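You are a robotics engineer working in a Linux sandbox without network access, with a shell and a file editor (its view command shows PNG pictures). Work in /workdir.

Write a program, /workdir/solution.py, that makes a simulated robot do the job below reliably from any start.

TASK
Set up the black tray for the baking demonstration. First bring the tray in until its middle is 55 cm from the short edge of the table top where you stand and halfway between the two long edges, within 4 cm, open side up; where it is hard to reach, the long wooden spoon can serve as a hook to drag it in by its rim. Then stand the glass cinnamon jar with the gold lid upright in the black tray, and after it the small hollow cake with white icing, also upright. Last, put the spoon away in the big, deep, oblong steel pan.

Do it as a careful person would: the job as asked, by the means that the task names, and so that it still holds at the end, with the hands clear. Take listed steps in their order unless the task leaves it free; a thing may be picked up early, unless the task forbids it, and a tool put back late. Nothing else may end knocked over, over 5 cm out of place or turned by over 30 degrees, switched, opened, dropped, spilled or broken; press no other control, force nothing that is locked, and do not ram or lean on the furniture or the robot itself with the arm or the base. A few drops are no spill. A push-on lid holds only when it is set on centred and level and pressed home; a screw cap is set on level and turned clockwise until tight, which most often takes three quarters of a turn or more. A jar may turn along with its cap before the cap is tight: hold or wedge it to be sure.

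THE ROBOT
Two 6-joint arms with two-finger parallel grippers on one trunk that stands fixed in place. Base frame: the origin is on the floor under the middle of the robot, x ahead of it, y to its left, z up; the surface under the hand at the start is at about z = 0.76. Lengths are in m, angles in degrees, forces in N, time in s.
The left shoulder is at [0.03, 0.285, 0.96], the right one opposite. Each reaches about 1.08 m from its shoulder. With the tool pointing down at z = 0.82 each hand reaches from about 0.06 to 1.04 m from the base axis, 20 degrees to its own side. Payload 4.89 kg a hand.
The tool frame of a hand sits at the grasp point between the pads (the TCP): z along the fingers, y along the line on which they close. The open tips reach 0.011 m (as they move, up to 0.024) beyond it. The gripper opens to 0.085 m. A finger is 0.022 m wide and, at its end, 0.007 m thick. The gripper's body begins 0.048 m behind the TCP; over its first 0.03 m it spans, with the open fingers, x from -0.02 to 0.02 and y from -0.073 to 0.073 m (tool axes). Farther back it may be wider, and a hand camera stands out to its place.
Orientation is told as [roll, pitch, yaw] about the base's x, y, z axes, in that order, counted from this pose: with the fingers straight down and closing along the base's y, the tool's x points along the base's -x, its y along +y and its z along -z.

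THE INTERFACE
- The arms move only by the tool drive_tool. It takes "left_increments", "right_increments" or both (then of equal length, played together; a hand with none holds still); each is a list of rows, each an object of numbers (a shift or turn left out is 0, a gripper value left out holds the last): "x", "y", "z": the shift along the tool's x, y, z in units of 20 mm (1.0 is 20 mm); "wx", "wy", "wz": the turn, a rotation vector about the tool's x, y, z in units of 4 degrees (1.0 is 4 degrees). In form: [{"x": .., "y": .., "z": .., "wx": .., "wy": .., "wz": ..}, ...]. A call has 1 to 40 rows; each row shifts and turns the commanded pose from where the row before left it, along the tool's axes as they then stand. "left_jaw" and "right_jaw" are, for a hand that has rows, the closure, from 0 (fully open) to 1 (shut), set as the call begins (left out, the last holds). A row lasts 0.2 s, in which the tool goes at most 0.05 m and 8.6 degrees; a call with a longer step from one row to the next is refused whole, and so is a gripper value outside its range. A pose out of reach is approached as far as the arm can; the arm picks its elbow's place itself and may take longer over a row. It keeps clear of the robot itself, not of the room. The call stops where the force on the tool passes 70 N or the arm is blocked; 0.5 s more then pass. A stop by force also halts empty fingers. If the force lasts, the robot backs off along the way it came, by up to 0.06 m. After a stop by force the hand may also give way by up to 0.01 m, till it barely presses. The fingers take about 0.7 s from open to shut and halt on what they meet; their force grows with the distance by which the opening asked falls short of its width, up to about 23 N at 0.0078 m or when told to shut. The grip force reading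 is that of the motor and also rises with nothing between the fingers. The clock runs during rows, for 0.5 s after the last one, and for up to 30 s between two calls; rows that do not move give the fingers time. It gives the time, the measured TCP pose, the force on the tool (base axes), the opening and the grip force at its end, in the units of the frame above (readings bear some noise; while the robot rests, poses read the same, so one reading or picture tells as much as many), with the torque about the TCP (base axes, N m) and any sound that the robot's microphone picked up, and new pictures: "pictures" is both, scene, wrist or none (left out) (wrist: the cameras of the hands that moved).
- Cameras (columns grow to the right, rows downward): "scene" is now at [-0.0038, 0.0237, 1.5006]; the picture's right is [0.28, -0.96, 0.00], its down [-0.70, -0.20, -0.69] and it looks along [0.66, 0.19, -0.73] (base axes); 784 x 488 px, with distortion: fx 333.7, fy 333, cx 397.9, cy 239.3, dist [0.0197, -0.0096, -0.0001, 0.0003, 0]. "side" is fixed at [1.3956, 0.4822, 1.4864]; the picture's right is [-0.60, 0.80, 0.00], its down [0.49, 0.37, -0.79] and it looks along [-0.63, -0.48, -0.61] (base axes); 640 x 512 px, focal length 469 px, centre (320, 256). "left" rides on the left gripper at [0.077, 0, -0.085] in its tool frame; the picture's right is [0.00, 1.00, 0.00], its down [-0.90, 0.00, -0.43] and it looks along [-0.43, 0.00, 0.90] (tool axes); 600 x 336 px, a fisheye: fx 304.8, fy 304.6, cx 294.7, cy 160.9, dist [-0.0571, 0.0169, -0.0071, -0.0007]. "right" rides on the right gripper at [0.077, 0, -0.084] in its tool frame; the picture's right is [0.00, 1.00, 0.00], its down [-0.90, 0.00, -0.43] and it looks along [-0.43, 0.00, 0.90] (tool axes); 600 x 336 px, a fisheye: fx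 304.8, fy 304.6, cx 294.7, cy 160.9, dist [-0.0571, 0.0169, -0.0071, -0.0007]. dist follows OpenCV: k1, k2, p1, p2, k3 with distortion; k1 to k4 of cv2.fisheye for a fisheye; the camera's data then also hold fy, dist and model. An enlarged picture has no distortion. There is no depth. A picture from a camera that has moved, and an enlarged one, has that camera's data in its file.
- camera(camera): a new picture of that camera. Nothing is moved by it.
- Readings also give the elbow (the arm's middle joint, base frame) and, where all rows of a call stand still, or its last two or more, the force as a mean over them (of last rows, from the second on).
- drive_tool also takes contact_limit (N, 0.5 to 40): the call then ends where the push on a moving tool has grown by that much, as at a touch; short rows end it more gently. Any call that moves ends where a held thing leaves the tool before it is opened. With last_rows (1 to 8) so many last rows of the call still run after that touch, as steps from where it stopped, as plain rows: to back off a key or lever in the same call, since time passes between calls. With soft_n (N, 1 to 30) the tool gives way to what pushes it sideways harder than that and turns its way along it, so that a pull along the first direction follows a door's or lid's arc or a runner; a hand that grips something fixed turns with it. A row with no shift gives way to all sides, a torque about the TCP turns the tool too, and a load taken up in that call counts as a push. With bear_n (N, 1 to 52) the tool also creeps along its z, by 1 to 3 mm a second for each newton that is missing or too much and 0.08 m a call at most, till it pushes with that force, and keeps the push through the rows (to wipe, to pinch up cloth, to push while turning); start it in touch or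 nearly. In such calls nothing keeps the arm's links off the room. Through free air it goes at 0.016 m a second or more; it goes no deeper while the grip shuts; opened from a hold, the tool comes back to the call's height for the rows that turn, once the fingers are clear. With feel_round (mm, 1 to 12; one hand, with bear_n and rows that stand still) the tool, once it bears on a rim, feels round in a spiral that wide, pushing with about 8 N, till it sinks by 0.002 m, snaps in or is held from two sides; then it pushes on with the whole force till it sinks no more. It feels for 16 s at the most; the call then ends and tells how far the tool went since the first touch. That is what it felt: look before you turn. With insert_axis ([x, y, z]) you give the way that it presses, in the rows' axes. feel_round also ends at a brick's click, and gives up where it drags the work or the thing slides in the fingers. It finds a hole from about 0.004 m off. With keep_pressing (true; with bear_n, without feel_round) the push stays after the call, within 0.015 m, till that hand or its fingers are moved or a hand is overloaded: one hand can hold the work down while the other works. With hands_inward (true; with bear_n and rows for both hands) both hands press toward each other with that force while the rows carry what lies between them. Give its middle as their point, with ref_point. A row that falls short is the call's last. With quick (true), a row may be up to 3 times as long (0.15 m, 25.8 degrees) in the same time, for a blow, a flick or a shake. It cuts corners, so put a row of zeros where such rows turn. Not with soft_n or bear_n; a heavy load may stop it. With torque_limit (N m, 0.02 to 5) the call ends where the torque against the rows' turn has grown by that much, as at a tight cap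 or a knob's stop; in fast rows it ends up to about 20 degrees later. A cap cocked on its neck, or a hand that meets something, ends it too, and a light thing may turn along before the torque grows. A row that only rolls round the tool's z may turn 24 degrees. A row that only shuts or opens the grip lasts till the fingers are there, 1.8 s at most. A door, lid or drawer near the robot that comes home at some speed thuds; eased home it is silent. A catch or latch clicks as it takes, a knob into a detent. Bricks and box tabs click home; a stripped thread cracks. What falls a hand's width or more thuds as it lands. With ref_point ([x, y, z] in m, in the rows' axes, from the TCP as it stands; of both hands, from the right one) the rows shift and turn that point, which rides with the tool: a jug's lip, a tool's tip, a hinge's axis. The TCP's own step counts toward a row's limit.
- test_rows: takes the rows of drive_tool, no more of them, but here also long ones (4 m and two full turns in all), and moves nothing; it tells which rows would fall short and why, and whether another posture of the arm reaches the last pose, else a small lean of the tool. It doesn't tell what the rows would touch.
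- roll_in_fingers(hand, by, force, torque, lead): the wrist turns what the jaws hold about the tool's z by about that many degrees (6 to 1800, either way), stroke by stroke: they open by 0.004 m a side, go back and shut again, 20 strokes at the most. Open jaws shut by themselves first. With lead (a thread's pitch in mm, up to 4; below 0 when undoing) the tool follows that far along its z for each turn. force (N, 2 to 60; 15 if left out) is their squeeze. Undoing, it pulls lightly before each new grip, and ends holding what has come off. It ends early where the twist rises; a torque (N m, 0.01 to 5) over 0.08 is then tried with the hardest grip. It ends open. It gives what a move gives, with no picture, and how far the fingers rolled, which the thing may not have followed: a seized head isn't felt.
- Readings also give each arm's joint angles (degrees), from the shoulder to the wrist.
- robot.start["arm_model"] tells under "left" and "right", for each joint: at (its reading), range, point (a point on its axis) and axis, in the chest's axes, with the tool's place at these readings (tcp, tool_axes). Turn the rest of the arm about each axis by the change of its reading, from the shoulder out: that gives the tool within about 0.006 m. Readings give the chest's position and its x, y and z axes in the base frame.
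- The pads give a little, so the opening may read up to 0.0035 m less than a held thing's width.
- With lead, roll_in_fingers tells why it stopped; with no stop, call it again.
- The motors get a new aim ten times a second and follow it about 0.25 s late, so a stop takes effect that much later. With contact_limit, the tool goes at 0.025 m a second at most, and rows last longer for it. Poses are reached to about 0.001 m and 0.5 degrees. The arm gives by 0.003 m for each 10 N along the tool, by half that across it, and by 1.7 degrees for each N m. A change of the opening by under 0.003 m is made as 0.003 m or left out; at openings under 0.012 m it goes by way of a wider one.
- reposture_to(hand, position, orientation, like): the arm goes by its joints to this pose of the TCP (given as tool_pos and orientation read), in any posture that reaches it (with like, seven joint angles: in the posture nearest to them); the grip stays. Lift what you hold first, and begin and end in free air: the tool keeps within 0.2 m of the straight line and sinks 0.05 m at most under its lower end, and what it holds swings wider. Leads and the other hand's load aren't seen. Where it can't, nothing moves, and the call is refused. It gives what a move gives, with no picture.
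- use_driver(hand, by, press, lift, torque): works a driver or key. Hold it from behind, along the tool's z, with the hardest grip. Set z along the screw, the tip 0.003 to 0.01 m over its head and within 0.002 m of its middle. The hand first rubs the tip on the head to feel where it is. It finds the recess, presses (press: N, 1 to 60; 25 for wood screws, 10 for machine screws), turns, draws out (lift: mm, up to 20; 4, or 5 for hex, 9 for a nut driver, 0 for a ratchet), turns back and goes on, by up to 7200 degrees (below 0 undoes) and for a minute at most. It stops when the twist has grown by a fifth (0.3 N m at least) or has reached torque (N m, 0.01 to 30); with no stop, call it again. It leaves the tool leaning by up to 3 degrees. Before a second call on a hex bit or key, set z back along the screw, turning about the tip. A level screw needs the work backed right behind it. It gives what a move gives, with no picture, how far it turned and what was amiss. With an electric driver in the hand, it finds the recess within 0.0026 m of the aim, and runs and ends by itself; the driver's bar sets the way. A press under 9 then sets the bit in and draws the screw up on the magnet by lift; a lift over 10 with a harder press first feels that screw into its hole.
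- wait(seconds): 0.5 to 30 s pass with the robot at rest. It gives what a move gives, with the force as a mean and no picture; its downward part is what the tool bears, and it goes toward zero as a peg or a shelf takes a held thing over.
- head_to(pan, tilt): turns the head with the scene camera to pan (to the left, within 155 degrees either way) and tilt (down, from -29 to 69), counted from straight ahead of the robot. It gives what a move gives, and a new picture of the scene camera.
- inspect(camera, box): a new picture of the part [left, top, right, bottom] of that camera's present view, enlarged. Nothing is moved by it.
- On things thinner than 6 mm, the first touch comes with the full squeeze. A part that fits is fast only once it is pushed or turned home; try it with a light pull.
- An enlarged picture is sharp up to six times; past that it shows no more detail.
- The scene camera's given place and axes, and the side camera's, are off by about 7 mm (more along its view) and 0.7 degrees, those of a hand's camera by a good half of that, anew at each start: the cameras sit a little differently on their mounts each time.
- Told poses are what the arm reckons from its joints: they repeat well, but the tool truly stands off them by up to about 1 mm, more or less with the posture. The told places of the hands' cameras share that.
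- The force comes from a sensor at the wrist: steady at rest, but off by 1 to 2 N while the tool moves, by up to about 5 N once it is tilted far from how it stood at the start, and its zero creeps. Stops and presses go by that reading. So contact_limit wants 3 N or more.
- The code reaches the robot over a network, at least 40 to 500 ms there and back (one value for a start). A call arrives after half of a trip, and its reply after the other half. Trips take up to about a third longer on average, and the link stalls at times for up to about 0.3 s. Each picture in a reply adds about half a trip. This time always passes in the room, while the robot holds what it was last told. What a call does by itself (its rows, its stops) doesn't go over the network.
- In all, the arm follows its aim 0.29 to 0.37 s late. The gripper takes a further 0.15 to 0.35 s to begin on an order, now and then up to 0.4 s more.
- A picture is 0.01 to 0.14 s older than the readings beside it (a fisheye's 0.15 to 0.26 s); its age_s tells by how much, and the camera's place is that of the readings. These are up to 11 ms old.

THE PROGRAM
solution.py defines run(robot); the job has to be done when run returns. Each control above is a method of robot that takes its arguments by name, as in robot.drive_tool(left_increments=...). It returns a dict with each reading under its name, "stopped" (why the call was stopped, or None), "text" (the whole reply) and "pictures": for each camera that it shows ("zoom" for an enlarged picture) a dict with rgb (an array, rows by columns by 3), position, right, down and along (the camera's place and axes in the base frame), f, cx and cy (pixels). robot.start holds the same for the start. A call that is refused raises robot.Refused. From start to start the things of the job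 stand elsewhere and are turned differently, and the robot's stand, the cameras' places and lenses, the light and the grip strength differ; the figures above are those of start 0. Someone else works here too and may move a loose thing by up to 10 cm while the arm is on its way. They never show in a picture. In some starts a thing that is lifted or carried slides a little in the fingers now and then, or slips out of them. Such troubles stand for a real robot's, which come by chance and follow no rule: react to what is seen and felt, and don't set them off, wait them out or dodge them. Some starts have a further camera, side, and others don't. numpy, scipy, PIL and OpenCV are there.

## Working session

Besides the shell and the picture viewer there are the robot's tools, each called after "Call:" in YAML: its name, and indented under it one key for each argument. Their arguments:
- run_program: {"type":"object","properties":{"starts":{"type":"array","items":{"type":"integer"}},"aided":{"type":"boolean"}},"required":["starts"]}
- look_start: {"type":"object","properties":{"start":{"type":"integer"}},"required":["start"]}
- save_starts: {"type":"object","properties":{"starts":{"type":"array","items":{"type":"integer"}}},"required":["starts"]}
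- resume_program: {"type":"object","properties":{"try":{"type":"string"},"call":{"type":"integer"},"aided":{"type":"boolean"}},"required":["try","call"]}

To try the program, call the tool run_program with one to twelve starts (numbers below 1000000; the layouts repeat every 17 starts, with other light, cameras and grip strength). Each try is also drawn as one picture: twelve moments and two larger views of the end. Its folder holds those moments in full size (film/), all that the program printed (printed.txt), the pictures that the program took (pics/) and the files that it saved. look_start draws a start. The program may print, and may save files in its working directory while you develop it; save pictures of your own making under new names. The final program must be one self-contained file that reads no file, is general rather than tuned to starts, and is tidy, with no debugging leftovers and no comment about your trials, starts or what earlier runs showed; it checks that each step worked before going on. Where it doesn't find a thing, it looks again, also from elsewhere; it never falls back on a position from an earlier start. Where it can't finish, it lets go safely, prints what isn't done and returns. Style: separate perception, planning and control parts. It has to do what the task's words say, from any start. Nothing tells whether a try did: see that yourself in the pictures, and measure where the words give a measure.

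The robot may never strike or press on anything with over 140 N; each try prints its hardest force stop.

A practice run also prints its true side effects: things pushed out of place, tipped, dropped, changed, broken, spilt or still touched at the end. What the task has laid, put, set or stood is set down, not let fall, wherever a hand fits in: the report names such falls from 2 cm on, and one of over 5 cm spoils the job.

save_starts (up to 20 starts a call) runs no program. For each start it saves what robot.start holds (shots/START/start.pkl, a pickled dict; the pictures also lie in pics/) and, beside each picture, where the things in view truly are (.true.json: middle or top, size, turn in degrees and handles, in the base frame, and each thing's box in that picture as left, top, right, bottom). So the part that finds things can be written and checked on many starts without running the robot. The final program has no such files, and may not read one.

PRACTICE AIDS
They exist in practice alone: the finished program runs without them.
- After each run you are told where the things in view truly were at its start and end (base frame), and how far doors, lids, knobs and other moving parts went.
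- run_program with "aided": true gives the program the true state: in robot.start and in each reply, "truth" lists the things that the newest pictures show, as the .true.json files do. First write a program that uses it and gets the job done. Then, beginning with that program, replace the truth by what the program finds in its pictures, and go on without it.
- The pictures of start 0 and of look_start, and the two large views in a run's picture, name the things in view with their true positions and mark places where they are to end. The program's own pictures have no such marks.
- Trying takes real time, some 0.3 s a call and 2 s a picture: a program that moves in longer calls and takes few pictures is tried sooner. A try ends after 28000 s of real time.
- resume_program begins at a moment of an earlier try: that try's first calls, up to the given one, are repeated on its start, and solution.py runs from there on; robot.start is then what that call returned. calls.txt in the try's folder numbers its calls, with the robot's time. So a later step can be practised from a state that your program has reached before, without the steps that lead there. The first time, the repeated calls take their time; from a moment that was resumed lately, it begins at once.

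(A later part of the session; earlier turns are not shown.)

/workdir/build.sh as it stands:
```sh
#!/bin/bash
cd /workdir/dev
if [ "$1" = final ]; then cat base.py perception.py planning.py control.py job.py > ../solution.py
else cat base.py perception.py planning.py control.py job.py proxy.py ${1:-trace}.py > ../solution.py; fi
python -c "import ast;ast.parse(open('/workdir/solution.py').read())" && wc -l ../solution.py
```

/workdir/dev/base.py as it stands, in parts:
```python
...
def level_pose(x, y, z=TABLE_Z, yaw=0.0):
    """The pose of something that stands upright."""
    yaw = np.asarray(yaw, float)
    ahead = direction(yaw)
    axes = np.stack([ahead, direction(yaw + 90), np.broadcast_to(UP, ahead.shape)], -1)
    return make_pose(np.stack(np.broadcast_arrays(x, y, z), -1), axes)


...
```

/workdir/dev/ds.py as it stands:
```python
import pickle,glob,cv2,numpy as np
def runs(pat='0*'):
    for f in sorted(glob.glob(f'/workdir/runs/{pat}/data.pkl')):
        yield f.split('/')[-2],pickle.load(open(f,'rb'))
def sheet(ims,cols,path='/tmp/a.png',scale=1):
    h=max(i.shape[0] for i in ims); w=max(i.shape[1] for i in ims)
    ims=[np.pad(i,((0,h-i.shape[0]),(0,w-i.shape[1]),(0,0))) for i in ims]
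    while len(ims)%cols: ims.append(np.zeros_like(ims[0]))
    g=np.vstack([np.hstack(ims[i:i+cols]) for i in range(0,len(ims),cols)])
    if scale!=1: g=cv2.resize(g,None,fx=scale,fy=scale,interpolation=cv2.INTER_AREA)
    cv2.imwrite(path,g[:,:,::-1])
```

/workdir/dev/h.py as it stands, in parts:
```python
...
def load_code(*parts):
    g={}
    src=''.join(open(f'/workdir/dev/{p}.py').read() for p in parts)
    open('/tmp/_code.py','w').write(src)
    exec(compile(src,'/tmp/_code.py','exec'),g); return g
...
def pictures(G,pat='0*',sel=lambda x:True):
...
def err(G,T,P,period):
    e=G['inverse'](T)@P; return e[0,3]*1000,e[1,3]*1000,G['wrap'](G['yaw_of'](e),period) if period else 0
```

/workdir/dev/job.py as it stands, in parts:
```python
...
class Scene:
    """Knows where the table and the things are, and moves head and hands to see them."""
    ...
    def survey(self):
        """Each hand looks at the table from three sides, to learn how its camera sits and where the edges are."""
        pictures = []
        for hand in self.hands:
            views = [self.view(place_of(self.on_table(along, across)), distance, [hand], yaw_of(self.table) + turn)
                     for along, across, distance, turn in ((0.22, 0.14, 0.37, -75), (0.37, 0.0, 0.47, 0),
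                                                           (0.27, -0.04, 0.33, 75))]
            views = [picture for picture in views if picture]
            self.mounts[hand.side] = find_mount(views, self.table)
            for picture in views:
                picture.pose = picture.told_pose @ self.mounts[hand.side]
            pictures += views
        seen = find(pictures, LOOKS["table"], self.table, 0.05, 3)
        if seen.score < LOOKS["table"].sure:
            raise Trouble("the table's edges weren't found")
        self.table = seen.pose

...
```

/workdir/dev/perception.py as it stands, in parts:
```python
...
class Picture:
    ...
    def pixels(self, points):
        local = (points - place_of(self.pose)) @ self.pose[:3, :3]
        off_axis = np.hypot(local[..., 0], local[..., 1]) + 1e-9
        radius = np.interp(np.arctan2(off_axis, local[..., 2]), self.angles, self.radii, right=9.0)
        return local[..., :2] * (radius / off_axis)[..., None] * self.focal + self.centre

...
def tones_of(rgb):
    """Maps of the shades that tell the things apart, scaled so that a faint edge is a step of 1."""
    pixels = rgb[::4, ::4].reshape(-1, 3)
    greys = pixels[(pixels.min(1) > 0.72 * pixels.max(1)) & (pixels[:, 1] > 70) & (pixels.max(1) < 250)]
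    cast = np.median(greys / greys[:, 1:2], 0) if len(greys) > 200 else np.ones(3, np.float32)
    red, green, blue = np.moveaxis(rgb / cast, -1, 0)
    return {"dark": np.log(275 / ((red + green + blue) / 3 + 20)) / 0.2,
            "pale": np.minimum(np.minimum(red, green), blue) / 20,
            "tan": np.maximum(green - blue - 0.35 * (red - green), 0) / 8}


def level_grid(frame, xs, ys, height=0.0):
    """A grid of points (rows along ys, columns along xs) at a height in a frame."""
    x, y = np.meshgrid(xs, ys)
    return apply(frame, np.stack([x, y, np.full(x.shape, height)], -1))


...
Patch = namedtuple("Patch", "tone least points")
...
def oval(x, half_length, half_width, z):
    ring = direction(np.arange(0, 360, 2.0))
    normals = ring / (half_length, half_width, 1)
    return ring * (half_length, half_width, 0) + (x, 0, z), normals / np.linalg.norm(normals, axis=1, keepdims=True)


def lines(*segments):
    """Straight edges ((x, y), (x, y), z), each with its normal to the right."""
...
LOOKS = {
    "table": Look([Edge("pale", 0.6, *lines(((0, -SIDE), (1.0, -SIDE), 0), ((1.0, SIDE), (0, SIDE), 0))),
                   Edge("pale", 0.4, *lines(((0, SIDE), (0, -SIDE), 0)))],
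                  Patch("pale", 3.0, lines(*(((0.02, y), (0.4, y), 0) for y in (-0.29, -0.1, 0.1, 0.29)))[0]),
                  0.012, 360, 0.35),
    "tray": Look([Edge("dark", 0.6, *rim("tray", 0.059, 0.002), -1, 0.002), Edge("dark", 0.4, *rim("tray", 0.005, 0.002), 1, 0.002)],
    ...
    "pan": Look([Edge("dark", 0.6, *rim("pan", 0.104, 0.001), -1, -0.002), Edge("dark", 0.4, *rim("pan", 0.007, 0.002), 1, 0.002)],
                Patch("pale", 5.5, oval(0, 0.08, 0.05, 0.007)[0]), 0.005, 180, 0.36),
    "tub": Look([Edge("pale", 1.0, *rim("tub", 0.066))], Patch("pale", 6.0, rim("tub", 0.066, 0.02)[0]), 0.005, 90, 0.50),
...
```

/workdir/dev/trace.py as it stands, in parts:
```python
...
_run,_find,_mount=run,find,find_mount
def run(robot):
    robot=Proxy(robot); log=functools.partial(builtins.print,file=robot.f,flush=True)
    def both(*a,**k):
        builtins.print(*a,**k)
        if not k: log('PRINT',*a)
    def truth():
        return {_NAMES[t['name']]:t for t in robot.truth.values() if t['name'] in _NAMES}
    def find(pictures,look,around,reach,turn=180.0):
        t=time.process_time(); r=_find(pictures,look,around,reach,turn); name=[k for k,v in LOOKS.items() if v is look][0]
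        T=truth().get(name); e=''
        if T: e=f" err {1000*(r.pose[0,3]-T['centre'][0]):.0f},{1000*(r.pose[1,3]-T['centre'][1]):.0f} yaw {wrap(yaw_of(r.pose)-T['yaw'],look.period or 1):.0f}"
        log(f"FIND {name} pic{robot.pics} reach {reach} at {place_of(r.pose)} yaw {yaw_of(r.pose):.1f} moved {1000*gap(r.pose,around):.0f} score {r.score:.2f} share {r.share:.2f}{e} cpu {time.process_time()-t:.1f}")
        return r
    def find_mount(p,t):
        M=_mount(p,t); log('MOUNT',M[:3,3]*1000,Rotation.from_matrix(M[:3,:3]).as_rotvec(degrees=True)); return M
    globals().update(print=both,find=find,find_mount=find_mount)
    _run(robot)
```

```bash
cd /workdir && grep -v "^  \[" runs/010_start40/log.txt | head -14 | cut -c1-200; echo; grep -v "^  \[" runs/010_start41/log.txt | cut -c1-170; ls runs/010_start41 runs/010_start41/pics | head -20
```

```text
FIND table pic1 reach (0.3, 0.5) at [0.2299 0.1103 0.76  ] yaw 0.6 moved 163 score 0.60 share 1.00 cpu 1.3
MOUNT [-2.6034  0.5743 -3.838 ] [ 0.075   0.195  -0.1114]
MOUNT [-0.5414 -0.7532 -0.8306] [-0.2103 -0.2033 -0.057 ]
FIND table pic7 reach 0.05 at [0.1844 0.1016 0.76  ] yaw -0.1 moved 46 score 0.37 share 0.82 cpu 1.1
FIND tub pic7 reach (0.55, 0.33) at [0.4801 0.367  0.76  ] yaw 5.5 moved 368 score 0.74 share 1.00 err -5,17 yaw 1 cpu 0.1
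FIND tub pic8 reach 0.17 at [0.486  0.3507 0.76  ] yaw 5.0 moved 17 score 0.65 share 1.00 err 1,1 yaw -0 cpu 0.1
FIND pan pic8 reach (0.55, 0.33) at [ 0.3915 -0.0223  0.76  ] yaw 90.3 moved 364 score 0.49 share 1.00 err -9,8 yaw 0 cpu 0.5
FIND pan pic9 reach 0.17 at [ 0.3993 -0.0292  0.76  ] yaw 89.8 moved 10 score 0.56 share 0.92 err -1,1 yaw -0 cpu 0.3
FIND spoon pic9 reach (0.55, 0.33) at [0.5704 0.2643 0.76  ] yaw -89.1 moved 232 score 0.44 share 1.00 err -8,14 yaw 1 cpu 1.5
FIND spoon pic10 reach 0.17 at [0.5779 0.2522 0.76  ] yaw -90.1 moved 14 score 0.55 share 0.96 err -0,2 yaw -0 cpu 0.8
FIND jar pic10 reach (0.55, 0.33) at [ 0.578 -0.134  0.76 ] yaw -0.1 moved 282 score 0.72 share 1.00 err -9,9 yaw -0 cpu 0.0
FIND jar pic11 reach 0.17 at [ 0.5868 -0.1413  0.76  ] yaw -0.1 moved 11 score 0.78 share 1.00 err -0,2 yaw -0 cpu 0.0
FIND cake pic11 reach (0.55, 0.33) at [ 0.8141 -0.1836  0.76  ] yaw -0.1 moved 295 score 0.69 share 1.00 err 0,10 yaw -0 cpu 0.0
FIND cake pic12 reach 0.17 at [ 0.8138 -0.1935  0.76  ] yaw -0.1 moved 10 score 0.71 share 1.00 err -0,1 yaw -0 cpu 0.0

FIND table pic1 reach (0.3, 0.5) at [0.2323 0.2006 0.76  ] yaw -0.1 moved 233 score 0.55 share 1.00 cpu 1.7
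MOUNT [-2.8557 -2.3222  5.904 ] [ 0.1356 -0.2224  0.262 ]
MOUNT [ 2.2584  1.6335 -0.7926] [-0.0114 -0.0882 -0.1224]
FIND table pic7 reach 0.05 at [0.1843 0.1953 0.76  ] yaw 0.5 moved 48 score 0.44 share 0.81 cpu 1.2
FIND tub pic7 reach (0.55, 0.33) at [0.4835 0.4557 0.76  ] yaw 4.5 moved 358 score 0.74 share 1.00 err -2,6 yaw -0 cpu 0.1
FIND tub pic8 reach 0.17 at [0.486  0.4504 0.76  ] yaw 4.7 moved 6 score 0.68 share 1.00 err 1,0 yaw -0 cpu 0.1
FIND pan pic8 reach (0.55, 0.33) at [0.3917 0.0708 0.76  ] yaw -90.5 moved 366 score 0.54 share 1.00 err -8,1 yaw -0 cpu 0.5
FIND pan pic9 reach 0.17 at [0.399  0.0698 0.76  ] yaw -90.0 moved 7 score 0.60 share 0.96 err -1,-0 yaw 0 cpu 0.4
FIND spoon pic9 reach (0.55, 0.33) at [0.5744 0.3618 0.76  ] yaw -87.9 moved 227 score 0.31 share 1.00 err -4,12 yaw 2 cpu 1.6
FIND spoon pic10 reach 0.17 at [0.5778 0.3512 0.76  ] yaw -90.2 moved 11 score 0.60 share 1.00 err -0,1 yaw -0 cpu 0.8
FIND jar pic10 reach (0.55, 0.33) at [ 0.6364 -0.088   0.76  ] yaw 0.5 moved 304 score 0.70 share 1.00 err -9,-2 yaw -0 cpu 0.0
FIND jar pic11 reach 0.17 at [ 0.6446 -0.086   0.76  ] yaw 0.5 moved 8 score 0.80 share 1.00 err -0,0 yaw -0 cpu 0.0
FIND cake pic11 reach (0.55, 0.33) at [ 1.0217 -0.0824  0.76  ] yaw 0.5 moved 403 score 0.55 share 1.00 err -1,-3 yaw -0 cpu 0.0
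FIND cake pic12 reach 0.17 at [ 1.0231 -0.0783  0.76  ] yaw 0.5 moved 4 score 0.71 share 1.00 err 0,1 yaw -0 cpu 0.0
FIND tray pic12 reach (0.55, 0.33) at [1.0785 0.2175 0.76  ] yaw 43.7 moved 345 score 0.66 share 1.00 err -7,-1 yaw -0 cpu 0.2
FIND tray pic13 reach 0.17 at [1.0848 0.2155 0.76  ] yaw 44.1 moved 7 score 0.67 share 0.84 err -1,-3 yaw 0 cpu 0.3
FIND tray pic14 reach 0.12 at [1.0938 0.2206 0.76  ] yaw 45.3 moved 10 score 0.38 share 0.70 err 8,3 yaw 1 cpu 0.3
FIND tray pic15 reach 0.12 at [1.092  0.2132 0.76  ] yaw 46.8 moved 8 score 0.31 share 0.55 err 6,-5 yaw 3 cpu 0.4
      truth black tray [1.088, 0.219, 0.791] -> [0.736, 0.205, 0.792] yaw 44.0 73.0 tilt 0
FIND tray pic16 reach 0.17 at [0.7344 0.2051 0.76  ] yaw 73.5 moved 8 score 0.69 share 0.99 err -3,0 yaw 1 cpu 0.3
FIND jar pic17 reach 0.17 at [ 0.6447 -0.0857  0.76  ] yaw 0.5 moved 0 score 0.80 share 1.00 err -0,0 yaw -0 cpu 0.0
FIND jar pic18 reach 0.12 at [ 0.6443 -0.0858  0.76  ] yaw 0.5 moved 0 score 0.76 share 1.00 err -1,0 yaw -0 cpu 0.0
FIND jar pic19 reach 0.12 at [ 0.6444 -0.0858  0.76  ] yaw 0.5 moved 0 score 0.70 share 1.00 err -1,0 yaw -0 cpu 0.0
      truth sealed cinnamon jar [0.645, -0.087, 0.808] -> [0.645, -0.086, 0.892] yaw 43.0 43.0 tilt 0
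      truth sealed cinnamon jar [0.645, -0.086, 0.892] -> [0.719, 0.148, 0.891] yaw 43.0 71.0 tilt 0
FIND tray pic20 reach 0.12 at [0.734  0.2075 0.76  ] yaw 73.1 moved 2 score 0.67 share 0.55 err -3,2 yaw 0 cpu 0.3
      truth sealed cinnamon jar [0.719, 0.148, 0.891] -> [0.717, 0.15, 0.892] yaw 71.0 70.0 tilt 0
      truth sealed cinnamon jar [0.717, 0.15, 0.892] -> [0.717, 0.15, 0.826] yaw 70.0 70.0 tilt 0
      truth sealed cinnamon jar [0.717, 0.15, 0.826] -> [0.716, 0.15, 0.813] yaw 70.0 70.0 tilt 0
FIND jar pic21 reach 0.17 at [0.7159 0.1508 0.764 ] yaw 28.1 moved 0 score 0.81 share 1.00 err -0,1 yaw 0 cpu 0.0
FIND cake pic22 reach 0.17 at [ 1.0232 -0.0784  0.76  ] yaw 0.5 moved 0 score 0.72 share 1.00 err 0,1 yaw -0 cpu 0.0
FIND cake pic23 reach 0.12 at [ 1.0227 -0.0786  0.76  ] yaw 0.5 moved 1 score 0.69 share 1.00 err -0,0 yaw -0 cpu 0.0
FIND cake pic24 reach 0.12 at [ 1.0223 -0.0788  0.76  ] yaw 0.5 moved 0 score 0.65 share 1.00 err -1,0 yaw -0 cpu 0.0
      truth mini iced cake [1.024, -0.079, 0.803] -> [1.024, -0.078, 0.887] yaw -37.0 -37.0 tilt 2
      truth mini iced cake [1.024, -0.078, 0.887] -> [0.758, 0.286, 0.886] yaw -37.0 6.0 tilt 1
FIND tray pic25 reach 0.12 at [0.7333 0.2069 0.76  ] yaw 73.3 moved 1 score 0.69 share 0.27 err -4,2 yaw 0 cpu 0.3
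      truth mini iced cake [0.756, 0.285, 0.886] -> [0.757, 0.284, 0.821] yaw 6.0 6.0 tilt 1
      truth mini iced cake [0.757, 0.284, 0.821] -> [0.757, 0.284, 0.808] yaw 6.0 6.0 tilt 0
FIND cake pic26 reach 0.17 at [0.7569 0.2849 0.764 ] yaw 43.0 moved 2 score 0.74 share 1.00 err -0,1 yaw 0 cpu 0.0
FIND spoon pic27 reach 0.17 at [0.5777 0.3516 0.76  ] yaw -89.9 moved 0 score 0.56 share 1.00 err -0,2 yaw 0 cpu 0.8
FIND spoon pic28 reach 0.12 at [0.5778 0.35   0.76  ] yaw -90.1 moved 2 score 0.62 share 0.74 err -0,0 yaw -0 cpu 0.3
FIND spoon pic29 reach 0.12 at [0.5776 0.35   0.76  ] yaw -90.1 moved 0 score 0.63 share 0.73 err -0,-0 yaw -0 cpu 0.3
      truth wooden spoon [0.577, 0.35, 0.768] -> [0.576, 0.35, 0.893] yaw -90.0 -90.0 tilt 2
      truth wooden spoon [0.576, 0.35, 0.893] -> [0.399, 0.07, 0.892] yaw -90.0 -125.0 tilt 2
FIND spoon pic30 reach (0.03, 0.002) at [0.3964 0.0712 0.8847] yaw -123.5 moved 3 score 0.49 share 0.41 err -3,1 yaw 1 cpu 0.3
FIND pan pic30 reach 0.12 at [0.4   0.071 0.76 ] yaw -89.8 moved 2 score 0.64 share 0.16 err 0,1 yaw 0 cpu 0.5
      truth wooden spoon [0.4, 0.071, 0.892] -> [0.4, 0.072, 0.79] yaw -125.0 -125.0 tilt 2
      truth wooden spoon [0.4, 0.072, 0.79] -> [0.401, 0.072, 0.776] yaw -125.0 -125.0 tilt 3
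FIND spoon pic31 reach 0.17 at [0.401  0.0729 0.767 ] yaw -124.9 moved 1 score 0.49 share 1.00 err -0,-0 yaw 0 cpu 0.9
FIND tray pic32 reach 0.17 at [0.7351 0.2035 0.76  ] yaw 73.2 moved 4 score 0.73 share 0.92 err -2,-1 yaw 0 cpu 0.2
FIND jar pic33 reach 0.17 at [0.716  0.1496 0.764 ] yaw 28.1 moved 1 score 0.79 share 1.00 err -0,1 yaw 0 cpu 0.0
FIND cake pic34 reach 0.17 at [0.7572 0.284  0.764 ] yaw 43.0 moved 1 score 0.75 share 1.00 err 0,-0 yaw 0 cpu 0.0
FIND spoon pic35 reach 0.17 at [0.4013 0.0733 0.767 ] yaw -125.0 moved 1 score 0.50 share 1.00 err 0,0 yaw -0 cpu 1.0
PRINT The tray is in, jar and cake stand in it, and the spoon lies in the pan.
runs/010_start41:
calls.txt
film
film.png
log.txt
pics
printed.txt
solution.py

runs/010_start41/pics:
000_left.json
000_left.png
000_right.json
000_right.png
000_scene.json
000_scene.png
000_side.json
000_side.png
003_scene.json
003_scene.png
```

```bash
cd /workdir && cat runs/010_start41/pics/004_left.json 2>/dev/null | head -c 600; ls runs/010_start41/pics | tr '\n' ' ' | head -c 600; cat > /tmp/t9.py <<'E'
import sys; sys.path.insert(0,'/workdir/dev')
from h import *
G=load_code('base','perception','planning'); globals().update(G)
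ims=[]
for n,d,x,P in pictures(G,'008_start2[45]',sel=lambda x:x['tag'] in('survey',)):
    px=P.pixels(level_grid(d['table'],np.arange(-.12,.18,.001),np.arange(-.38,.38,.001),0)).astype(np.float32)
    im=cv2.remap(x['pic']['rgb'],px,None,cv2.INTER_CUBIC)
    im[::10,120]=(0,255,0); im[50,::10]=(0,255,0); im[710,::10]=(0,255,0)
    if n[-2:] in(':2',':4',':7'): ims.append(im)
sheet(ims,6)
E
python /tmp/t9.py
```

```text
000_left.json 000_left.png 000_right.json 000_right.png 000_scene.json 000_scene.png 000_side.json 000_side.png 003_scene.json 003_scene.png 006_left.json 006_left.png 008_left.json 008_left.png 011_left.json 011_left.png 016_right.json 016_right.png 018_right.json 018_right.png 021_right.json 021_right.png 025_left.json 025_left.png 028_left.json 028_left.png 031_left.json 031_left.png 034_left.json 034_left.png 038_right.json 038_right.png 043_left.json 043_left.png 047_left.json 047_left.png 049_left.json 049_left.png 059_left.json 059_left.png 061_left.json 061_left.png 064_left.json 064_l
```

View /tmp/a.png

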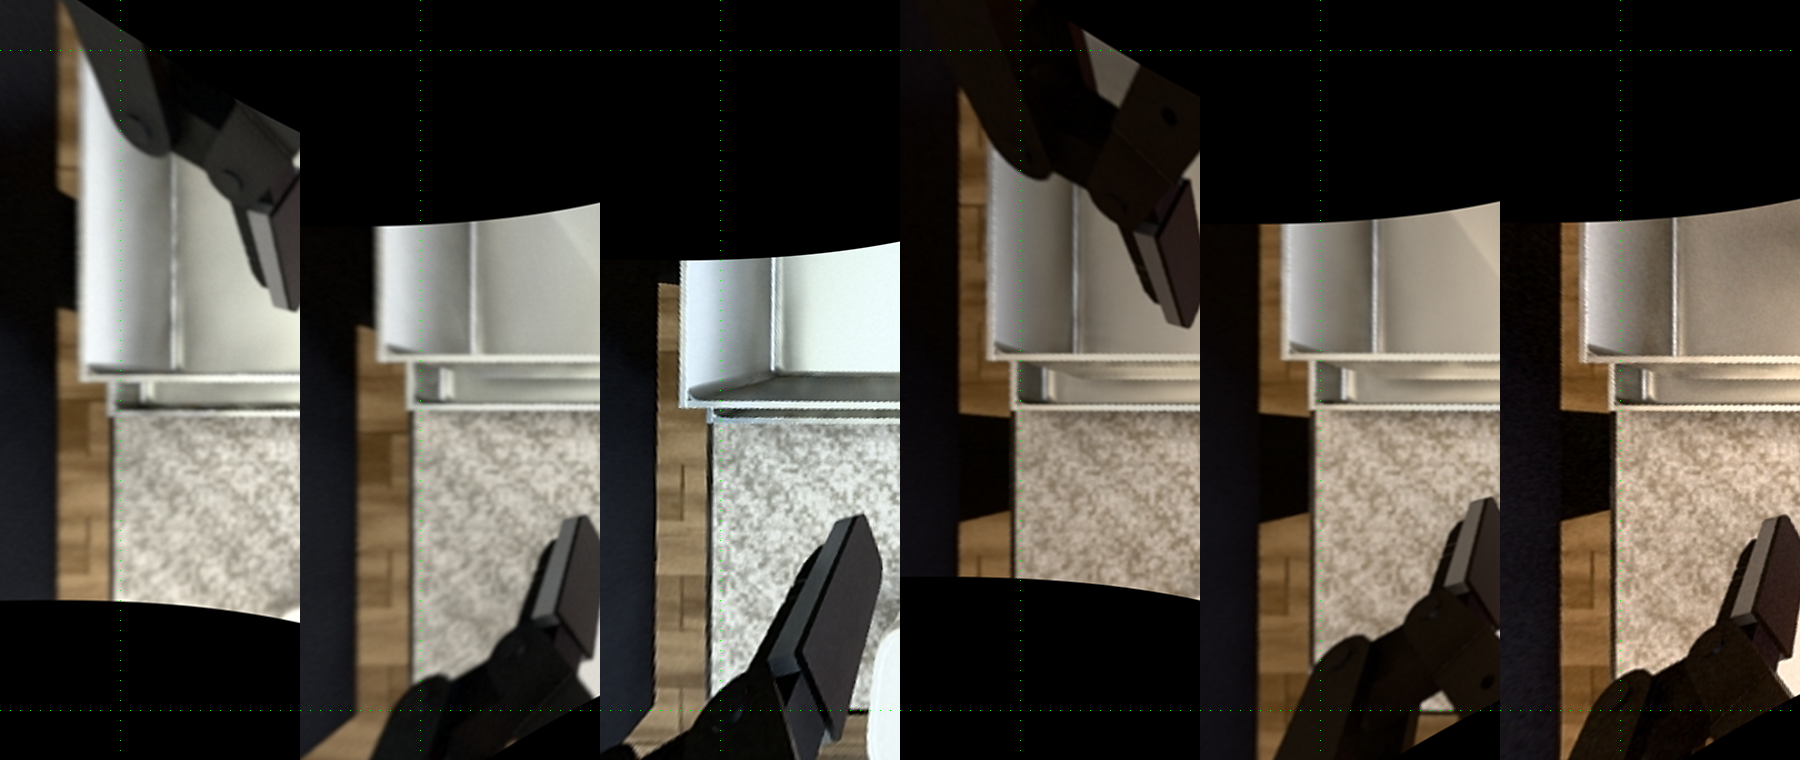

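```bash
cd /workdir && python -c "
import cv2
a=cv2.imread('start0/pics/000_scene.png'); print(a.shape); cv2.imwrite('/tmp/a.png',cv2.resize(a[:400,150:750],None,fx=2,fy=2))"; ls start0 start0/pics; cat shots/0/pics/000_scene.true.json | head -c 1500
```

```text
(488, 784, 3)
start0:
pics

start0/pics:
000_left.json
000_left.png
000_right.json
000_right.png
000_scene.json
000_scene.png
000_side.json
000_side.png
{"time_s": 0.0, "things": [{"name": "black tray", "centre": [1.016, -0.014, 0.791], "size": [0.3, 0.22, 0.06], "yaw": -156.0, "tilt": 0, "foot_top_z": [0.761, 0.821], "box": [447, 150, 535, 217]}, {"name": "skirted table top", "top": [1.145, 0.0, 0.76], "size": [1.74, 0.6], "yaw": 180.0}, {"name": "sealed cinnamon jar", "centre": [0.705, -0.294, 0.808], "size": [0.064, 0.064, 0.095], "yaw": -38.0, "tilt": 2, "foot_top_z": [0.76, 0.857], "box": [563, 239, 600, 277]}, {"name": "mini iced cake", "centre": [0.93, -0.294, 0.802], "size": [0.06, 0.057, 0.085], "yaw": -152.0, "tilt": 0, "foot_top_z": [0.76, 0.845], "box": [559, 193, 589, 223]}, {"name": "wooden spoon", "centre": [0.578, 0.15, 0.768], "size": [0.299, 0.048, 0.016], "yaw": -90.0, "tilt": 0, "foot_top_z": [0.76, 0.776], "handles": [[0.578, 0.209, 0.766]], "box": [394, 262, 466, 283]}, {"name": "deep steel pan", "centre": [0.4, -0.13, 0.814], "size": [0.259, 0.194, 0.1], "yaw": -90.0, "tilt": 0, "foot_top_z": [0.764, 0.864], "box": [450, 279, 596, 408]}, {"name": "lidded tub lid", "centre": [0.485, 0.25, 0.824], "size": [0.13, 0.13, 0.01], "yaw": -175.0, "tilt": 0, "foot_top_z": [0.819, 0.829], "box": [340, 252, 395, 296]}, {"name": "lidded tub", "centre": [0.485, 0.25, 0.793], "size": [0.122, 0.122, 0.065], "yaw": -175.0, "tilt": 0, "foot_top_z": [0.76, 0.825], "box": [345, 290, 388, 304]}, {"name": "steel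 tray", "centre": [0.4, -0.13, 0.78], "size": [0.319, 0.259, 0.04], "yaw": -90.0, "tilt": 0, "foot_top_z": [0.76, 0
```

View /tmp/a.png

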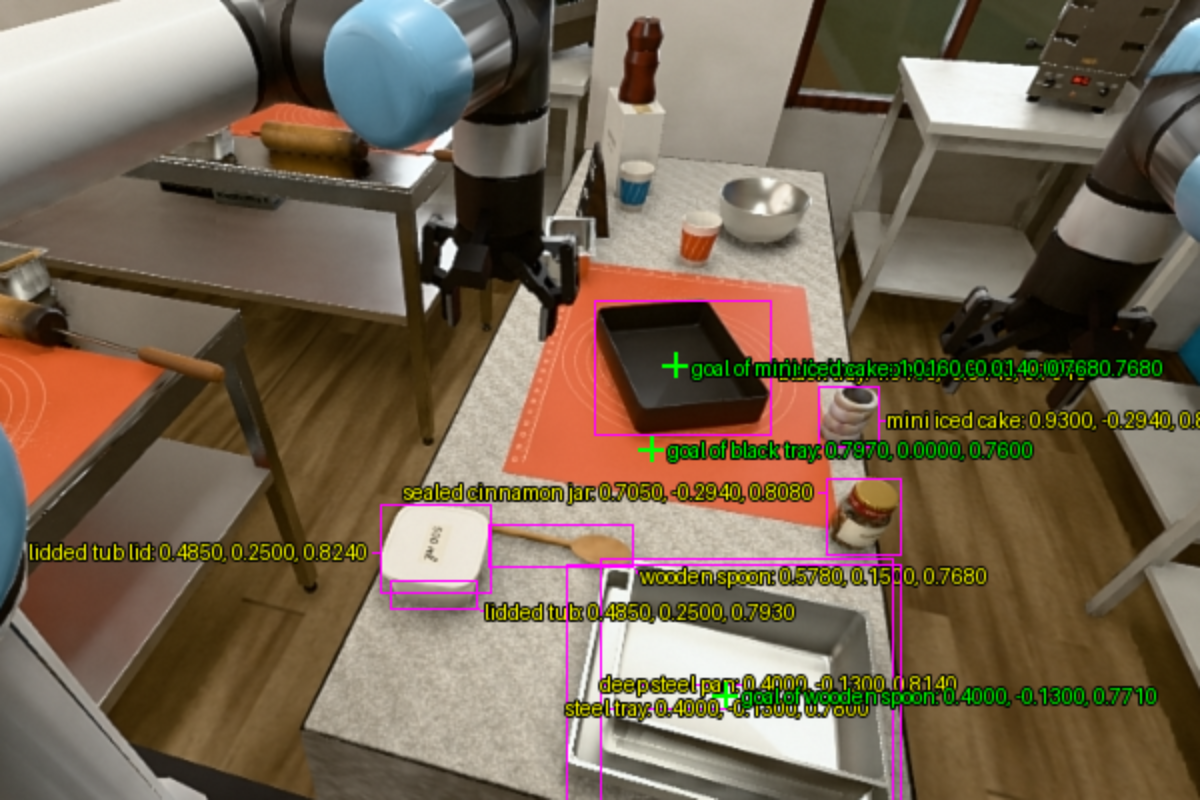

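```bash
cd /workdir && python - <<'E'
s=open('dev/perception.py').read()
s=s.replace('''    red, green, blue = np.moveaxis(rgb / cast, -1, 0)
''','''    rgb = rgb / cast
    red, green, blue = np.moveaxis(rgb, -1, 0)
''').replace('"pale": np.minimum(np.minimum(red, green), blue) / 20','"pale": np.maximum(2 * rgb.min(-1) - rgb.max(-1), 0) / 20')
s=s.replace('''Patch("pale", 3.0, lines(*(((0.02, y), (0.4, y), 0) for y in (-0.29, -0.1, 0.1, 0.29)))[0]),''','''Patch("pale", 3.0, lines(*(((x, -0.31), (x, 0.31), 0) for x in (0.015, 0.04, 0.35)))[0]),''')
s=s.replace('Patch("pale", 5.5, oval(0, 0.08','Patch("pale", 5.0, oval(0, 0.08')
open('dev/perception.py','w').write(s)
s=open('dev/job.py').read()
s=s.replace('''                     for along, across, distance, turn in ((0.22, 0.14, 0.37, -75), (0.37, 0.0, 0.47, 0),
                                                           (0.27, -0.04, 0.33, 75))]''','''                     for along, across, distance, turn in SURVEY_VIEWS]''').replace('from three sides','from several sides')
s=s.replace('HOMES = ','''# along and across the table, the camera's distance, and the hand's heading counted from the table's length
SURVEY_VIEWS = ((0.26, 0.14, 0.35, -75), (0.12, 0.0, 0.45, 0), (0.42, 0.0, 0.47, 0), (0.30, -0.02, 0.33, 75))
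HOMES = ''',1)
open('dev/job.py','w').write(s)
s=open('dev/trace.py').read()
s=s.replace('''    globals().update(print=both''','''    shots=[]; _hp,_head=Scene.hand_picture,Scene.head_picture
    def keep(cam,tool=None,opening=None,mount=np.eye(4)):
        import inspect
        shots.append(dict(call=robot.n,cam=cam,pic={k:v for k,v in robot.last['pictures'][cam].items() if k!='rgb'},tool=tool,opening=opening,mount=mount,truth=dict(robot.truth),tag=[f.function for f in inspect.stack()[2:5]]))
    def hp(s,hand):
        P=_hp(s,hand); keep(hand.side,hand.pose,hand.opening,s.mounts[hand.side]); return P
    def head(s,*a):
        P=_head(s,*a); keep('scene'); return P
    Scene.hand_picture,Scene.head_picture=hp,head
    globals().update(print=both''').replace("    _run(robot)","    try: _run(robot)\n    finally: pickle.dump(shots,open('shots.pkl','wb'))").replace("pic{robot.pics}","#{robot.n}")
open('dev/trace.py','w').write(s)
E
cat > /tmp/t9.py <<'E'
import sys; sys.path.insert(0,'/workdir/dev')
from h import *
G=load_code('base','perception','planning'); globals().update(G)
from itertools import groupby
for n,grp in groupby(pictures(G,'00[48]*',sel=lambda x:x['tag'] in('survey',)),key=lambda r:r[0].split(':')[0]):
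    grp=list(grp); T=grp[0][1]['table']; Ps=[g[3] for g in grp]
    r=find(Ps,LOOKS['table'],T@level_pose(-.02,.01,0,.5),0.05,3); print(n,np.round(err(G,T,r.pose,360),1),round(r.score,2),round(r.share,2))
E
python /tmp/t9.py; python /tmp/t4.py; ./build.sh
```

```text
start1 [-4.2 -1.3  0.3] 0.39 0.87
start3 [-4.  -3.2  0.4] 0.4 0.87
start5 [ 49.4 -26.5   2.6] 0.29 0.82
start24 [-12.9  14.4  -1.5] 0.33 0.89
start25 [-3.4  0.6  0. ] 0.43 0.88
start27 [-0.6 -2.2  0.3] 0.38 0.88
start29 [-8.7 -0.1  0. ] 0.39 0.88
start31 [-40.3  -0.3  -0.2] 0.38 0.74
start33 [ 45.8 -25.6   2.8] 0.3 0.86
start1:0 table 39 11 0.1 s0.49 | tray 21 2 s0.45 | jar 8 0 s0.76 | cake 18 0 s0.65 | spoon 16 0 s0.46 | pan 9 -0 s0.50 | tub 20 -0 s0.78
start3:0 table 0 4 -0.3 s0.66 | tray 4 -1 s0.62 | jar 3 0 s0.78 | cake 8 0 s0.62 | spoon 7 0 s0.46 | pan 3 -0 s0.59 | tub 9 1 s0.77
start5:0 table -8 5 0.7 s0.61 | tray 18 2 s0.59 | jar 10 0 s0.78 | cake 18 0 s0.63 | spoon 410 95 s0.27 | pan 5 1 s0.50 | tub 10 -0 s0.77
start24:0 table -13 4 0.1 s0.60 | tray 11 -0 s0.65 | jar 8 0 s0.75 | cake 6 0 s0.62 | spoon 13 2 s0.35 | pan 8 0 s0.51 | tub 9 0 s0.73
start25:0 table -17 -8 0.3 s0.52 | tray 27 1 s0.61 | jar 17 0 s0.77 | cake 18 0 s0.62 | spoon 19 1 s0.41 | pan 16 0 s0.49 | tub 17 0 s0.66
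start27:0 table -1 12 -0.0 s0.54 | tray 7 -0 s0.51 | jar 11 0 s0.67 | cake 13 0 s0.61 | spoon 5 -1 s0.42 | pan 6 -0 s0.52 | tub 6 -0 s0.72
start29:0 table -2 -2 0.5 s0.72 | tray 5 -0 s0.44 | jar 5 0 s0.74 | cake 12 0 s0.55 | spoon 4 -0 s0.43 | pan 6 1 s0.26 | tub 3 0 s0.64
start31:0 table -11 -7 0.6 s0.68 | tray 2 -0 s0.48 | jar 4 0 s0.78 | cake 6 0 s0.68 | spoon 11 5 s0.30 | pan 9 1 s0.38 | tub 10 2 s0.71
start33:0 table -11 2 -0.1 s0.60 | tray 13 1 s0.57 | jar 11 0 s0.75 | cake 8 0 s0.65 | spoon 9 -0 s0.44 | pan 9 -0 s0.58 | tub 8 0 s0.72
1268 ../solution.py
```

```bash
cd /workdir && ls && cat build.sh && wc -l dev/*.py && cat dev/base.py
```

```text
build.sh
dev
geo.py
pics
runs
shots
solution.py
start0
util.py
#!/bin/bash
cd /workdir/dev
if [ "$1" = final ]; then cat base.py perception.py planning.py control.py job.py > ../solution.py
else cat base.py perception.py planning.py control.py job.py proxy.py ${1:-trace}.py > ../solution.py; fi
python -c "import ast;ast.parse(open('/workdir/solution.py').read())" && wc -l ../solution.py
   80 dev/aid0.py
  154 dev/base.py
  168 dev/control.py
   11 dev/ds.py
   22 dev/e1.py
   52 dev/e2.py
   16 dev/e3.py
    7 dev/e4.py
   45 dev/h.py
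  277 dev/job.py
   94 dev/job0.py
  115 dev/p1.py
  277 dev/perception.py
  336 dev/planning.py
   22 dev/proxy.py
   26 dev/t_plan.py
   34 dev/trace.py
   40 dev/xlib.py
 1776 total
"""Set up the black tray for the baking demonstration.

The tray is drawn in by its rim, the cinnamon jar and the iced cake are stood in it,
and the wooden spoon is laid in the deep steel pan.

Parts: geometry, perception (pictures to poses), planning (poses to paths),
control (paths to robot calls) and the job itself. Lengths are in m and angles in degrees.
A pose is a 4 x 4 matrix in the base frame.
"""
from collections import namedtuple
from contextlib import suppress
from functools import partial
from itertools import combinations, islice, product

import cv2
import numpy as np
from scipy.optimize import least_squares
from scipy.spatial.transform import Rotation

# ======================================================================================
# The things and their geometry
# ======================================================================================

TABLE_Z = 0.76
TABLE_WIDTH = 0.66
TRAY_GOAL = 0.55            # from the near short edge, on the table's middle line
UP = np.array([0.0, 0.0, 1.0])

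# Each thing is a rounded rectangle drawn up along its z; its origin is the middle of its foot.
# 'floor' is the height of the inner floor of a thing that is open at the top.
Shape = namedtuple("Shape", "length width height corner floor")
SHAPES = {
    "tray": Shape(0.297, 0.217, 0.060, 0.012, 0.004),
    "jar": Shape(0.064, 0.064, 0.095, 0.032, None),
    "cake": Shape(0.058, 0.058, 0.085, 0.029, None),
    "spoon": Shape(0.299, 0.048, 0.016, 0.020, None),     # its x points to the bowl
    "pan": Shape(0.259, 0.194, 0.104, 0.006, 0.007),
    "tub": Shape(0.130, 0.130, 0.069, 0.030, None),
}
WALL = 0.004


def make_pose(position, axes=np.eye(3)):
    position, axes = np.asarray(position, float), np.asarray(axes, float)
    pose = np.zeros(np.broadcast_shapes(position.shape[:-1], axes.shape[:-2]) + (4, 4))
    pose[..., :3, :3], pose[..., :3, 3], pose[..., 3, 3] = axes, position, 1.0
    return pose


def direction(heading):
    heading = np.radians(heading)
    return np.stack([np.cos(heading), np.sin(heading), np.zeros_like(heading)], -1)


def level_pose(x, y, z=TABLE_Z, yaw=0.0):
    """The pose of something that stands upright."""
    yaw = np.asarray(yaw, float)
    ahead = direction(yaw)
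    axes = np.stack([ahead, direction(yaw + 90), np.broadcast_to(UP, ahead.shape)], -1)
    return make_pose(np.stack(np.broadcast_arrays(x, y, z), -1), axes)


def tool_pose(position, heading, tilt):
    """Fingers closing level and across the heading, leaning towards it by tilt from straight down."""
    heading, tilt = np.broadcast_arrays(np.asarray(heading, float), np.radians(tilt))
    z = np.sin(tilt)[..., None] * direction(heading) - np.cos(tilt)[..., None] * UP
    y = direction(heading + 90)
    return make_pose(position, np.stack([np.cross(y, z), y, z], -1))


def inverse(pose):
    axes = np.swapaxes(pose[..., :3, :3], -1, -2)
    return make_pose(-np.einsum("...ij,...j->...i", axes, pose[..., :3, 3]), axes)


def apply(pose, points):
    """Points (..., n, 3) given in the pose's frame, in the base frame."""
    return np.asarray(points, float) @ np.swapaxes(pose[..., :3, :3], -1, -2) + pose[..., None, :3, 3]


def shifted(pose, shift):
    return make_pose(pose[..., :3, 3] + shift, pose[..., :3, :3])


def backed(pose, distance):
    """A tool pose drawn back along its fingers."""
    return shifted(pose, -distance * pose[..., :3, 2])


def place_of(pose):
    return pose[..., :3, 3]


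def middle_of(name, pose):
    return place_of(pose) + pose[..., :3, 2] * SHAPES[name].height / 2


def yaw_of(pose):
    return np.degrees(np.arctan2(pose[..., 1, 0], pose[..., 0, 0]))


def is_upright(pose):
    return pose[2, 2] > 0.95


def wrap(angle, period=360.0):
    return (angle + period / 2) % period - period / 2


def gap(a, b):
    """The level distance between two poses."""
    return float(np.linalg.norm(place_of(a)[:2] - place_of(b)[:2]))


def turn_between(a, b):
    """The rotation vector, in a's axes and in radians, that turns pose a into pose b."""
    return Rotation.from_matrix(a[:3, :3].T @ b[:3, :3]).as_rotvec()


def between(a, b, fractions):
    """Poses on the straight way from a to b."""
    fractions = np.asarray(fractions, float)[:, None]
    turns = Rotation.from_rotvec(fractions * turn_between(a, b)).as_matrix()
    return make_pose(place_of(a) + fractions * (place_of(b) - place_of(a)), a[:3, :3] @ turns)


def grid(*axes):
    """All combinations of the given values, as one flat array per axis."""
    return [a.ravel() for a in np.meshgrid(*axes, indexing="ij")]


def outline_distance(shape, xy):
    """Signed distance of points from a shape's outline, seen along its z."""
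    q = np.abs(xy) - np.array([shape.length, shape.width]) / 2 + shape.corner
    return np.linalg.norm(np.maximum(q, 0), axis=-1) + np.minimum(q.max(-1), 0) - shape.corner


def outline(shape, z, spacing=0.01, inset=0.0):
    """Points round a shape's outline at a height, and their outward normals, in its own frame."""
    half = np.array([shape.length, shape.width]) / 2 - shape.corner
    radius = shape.corner - inset
    corners = [half * signs for signs in ((1, 1), (-1, 1), (-1, -1), (1, -1))]
    centres, headings = [], []
    for k, corner in enumerate(corners):
        n = max(1, round(abs(radius) * np.pi / 2 / spacing))
        centres += [corner] * n
        headings += list(90 * k + 90 * (np.arange(n) + 0.5) / n)
        side = corners[(k + 1) % 4] - corner
        n = round(np.linalg.norm(side) / spacing)
        centres += [corner + side * (i + 0.5) / n for i in range(n)]
        headings += [90 * k + 90] * n
    normals = direction(np.array(headings, float))
    return np.column_stack([centres, np.full(len(centres), z)]) + radius * normals, normals
```

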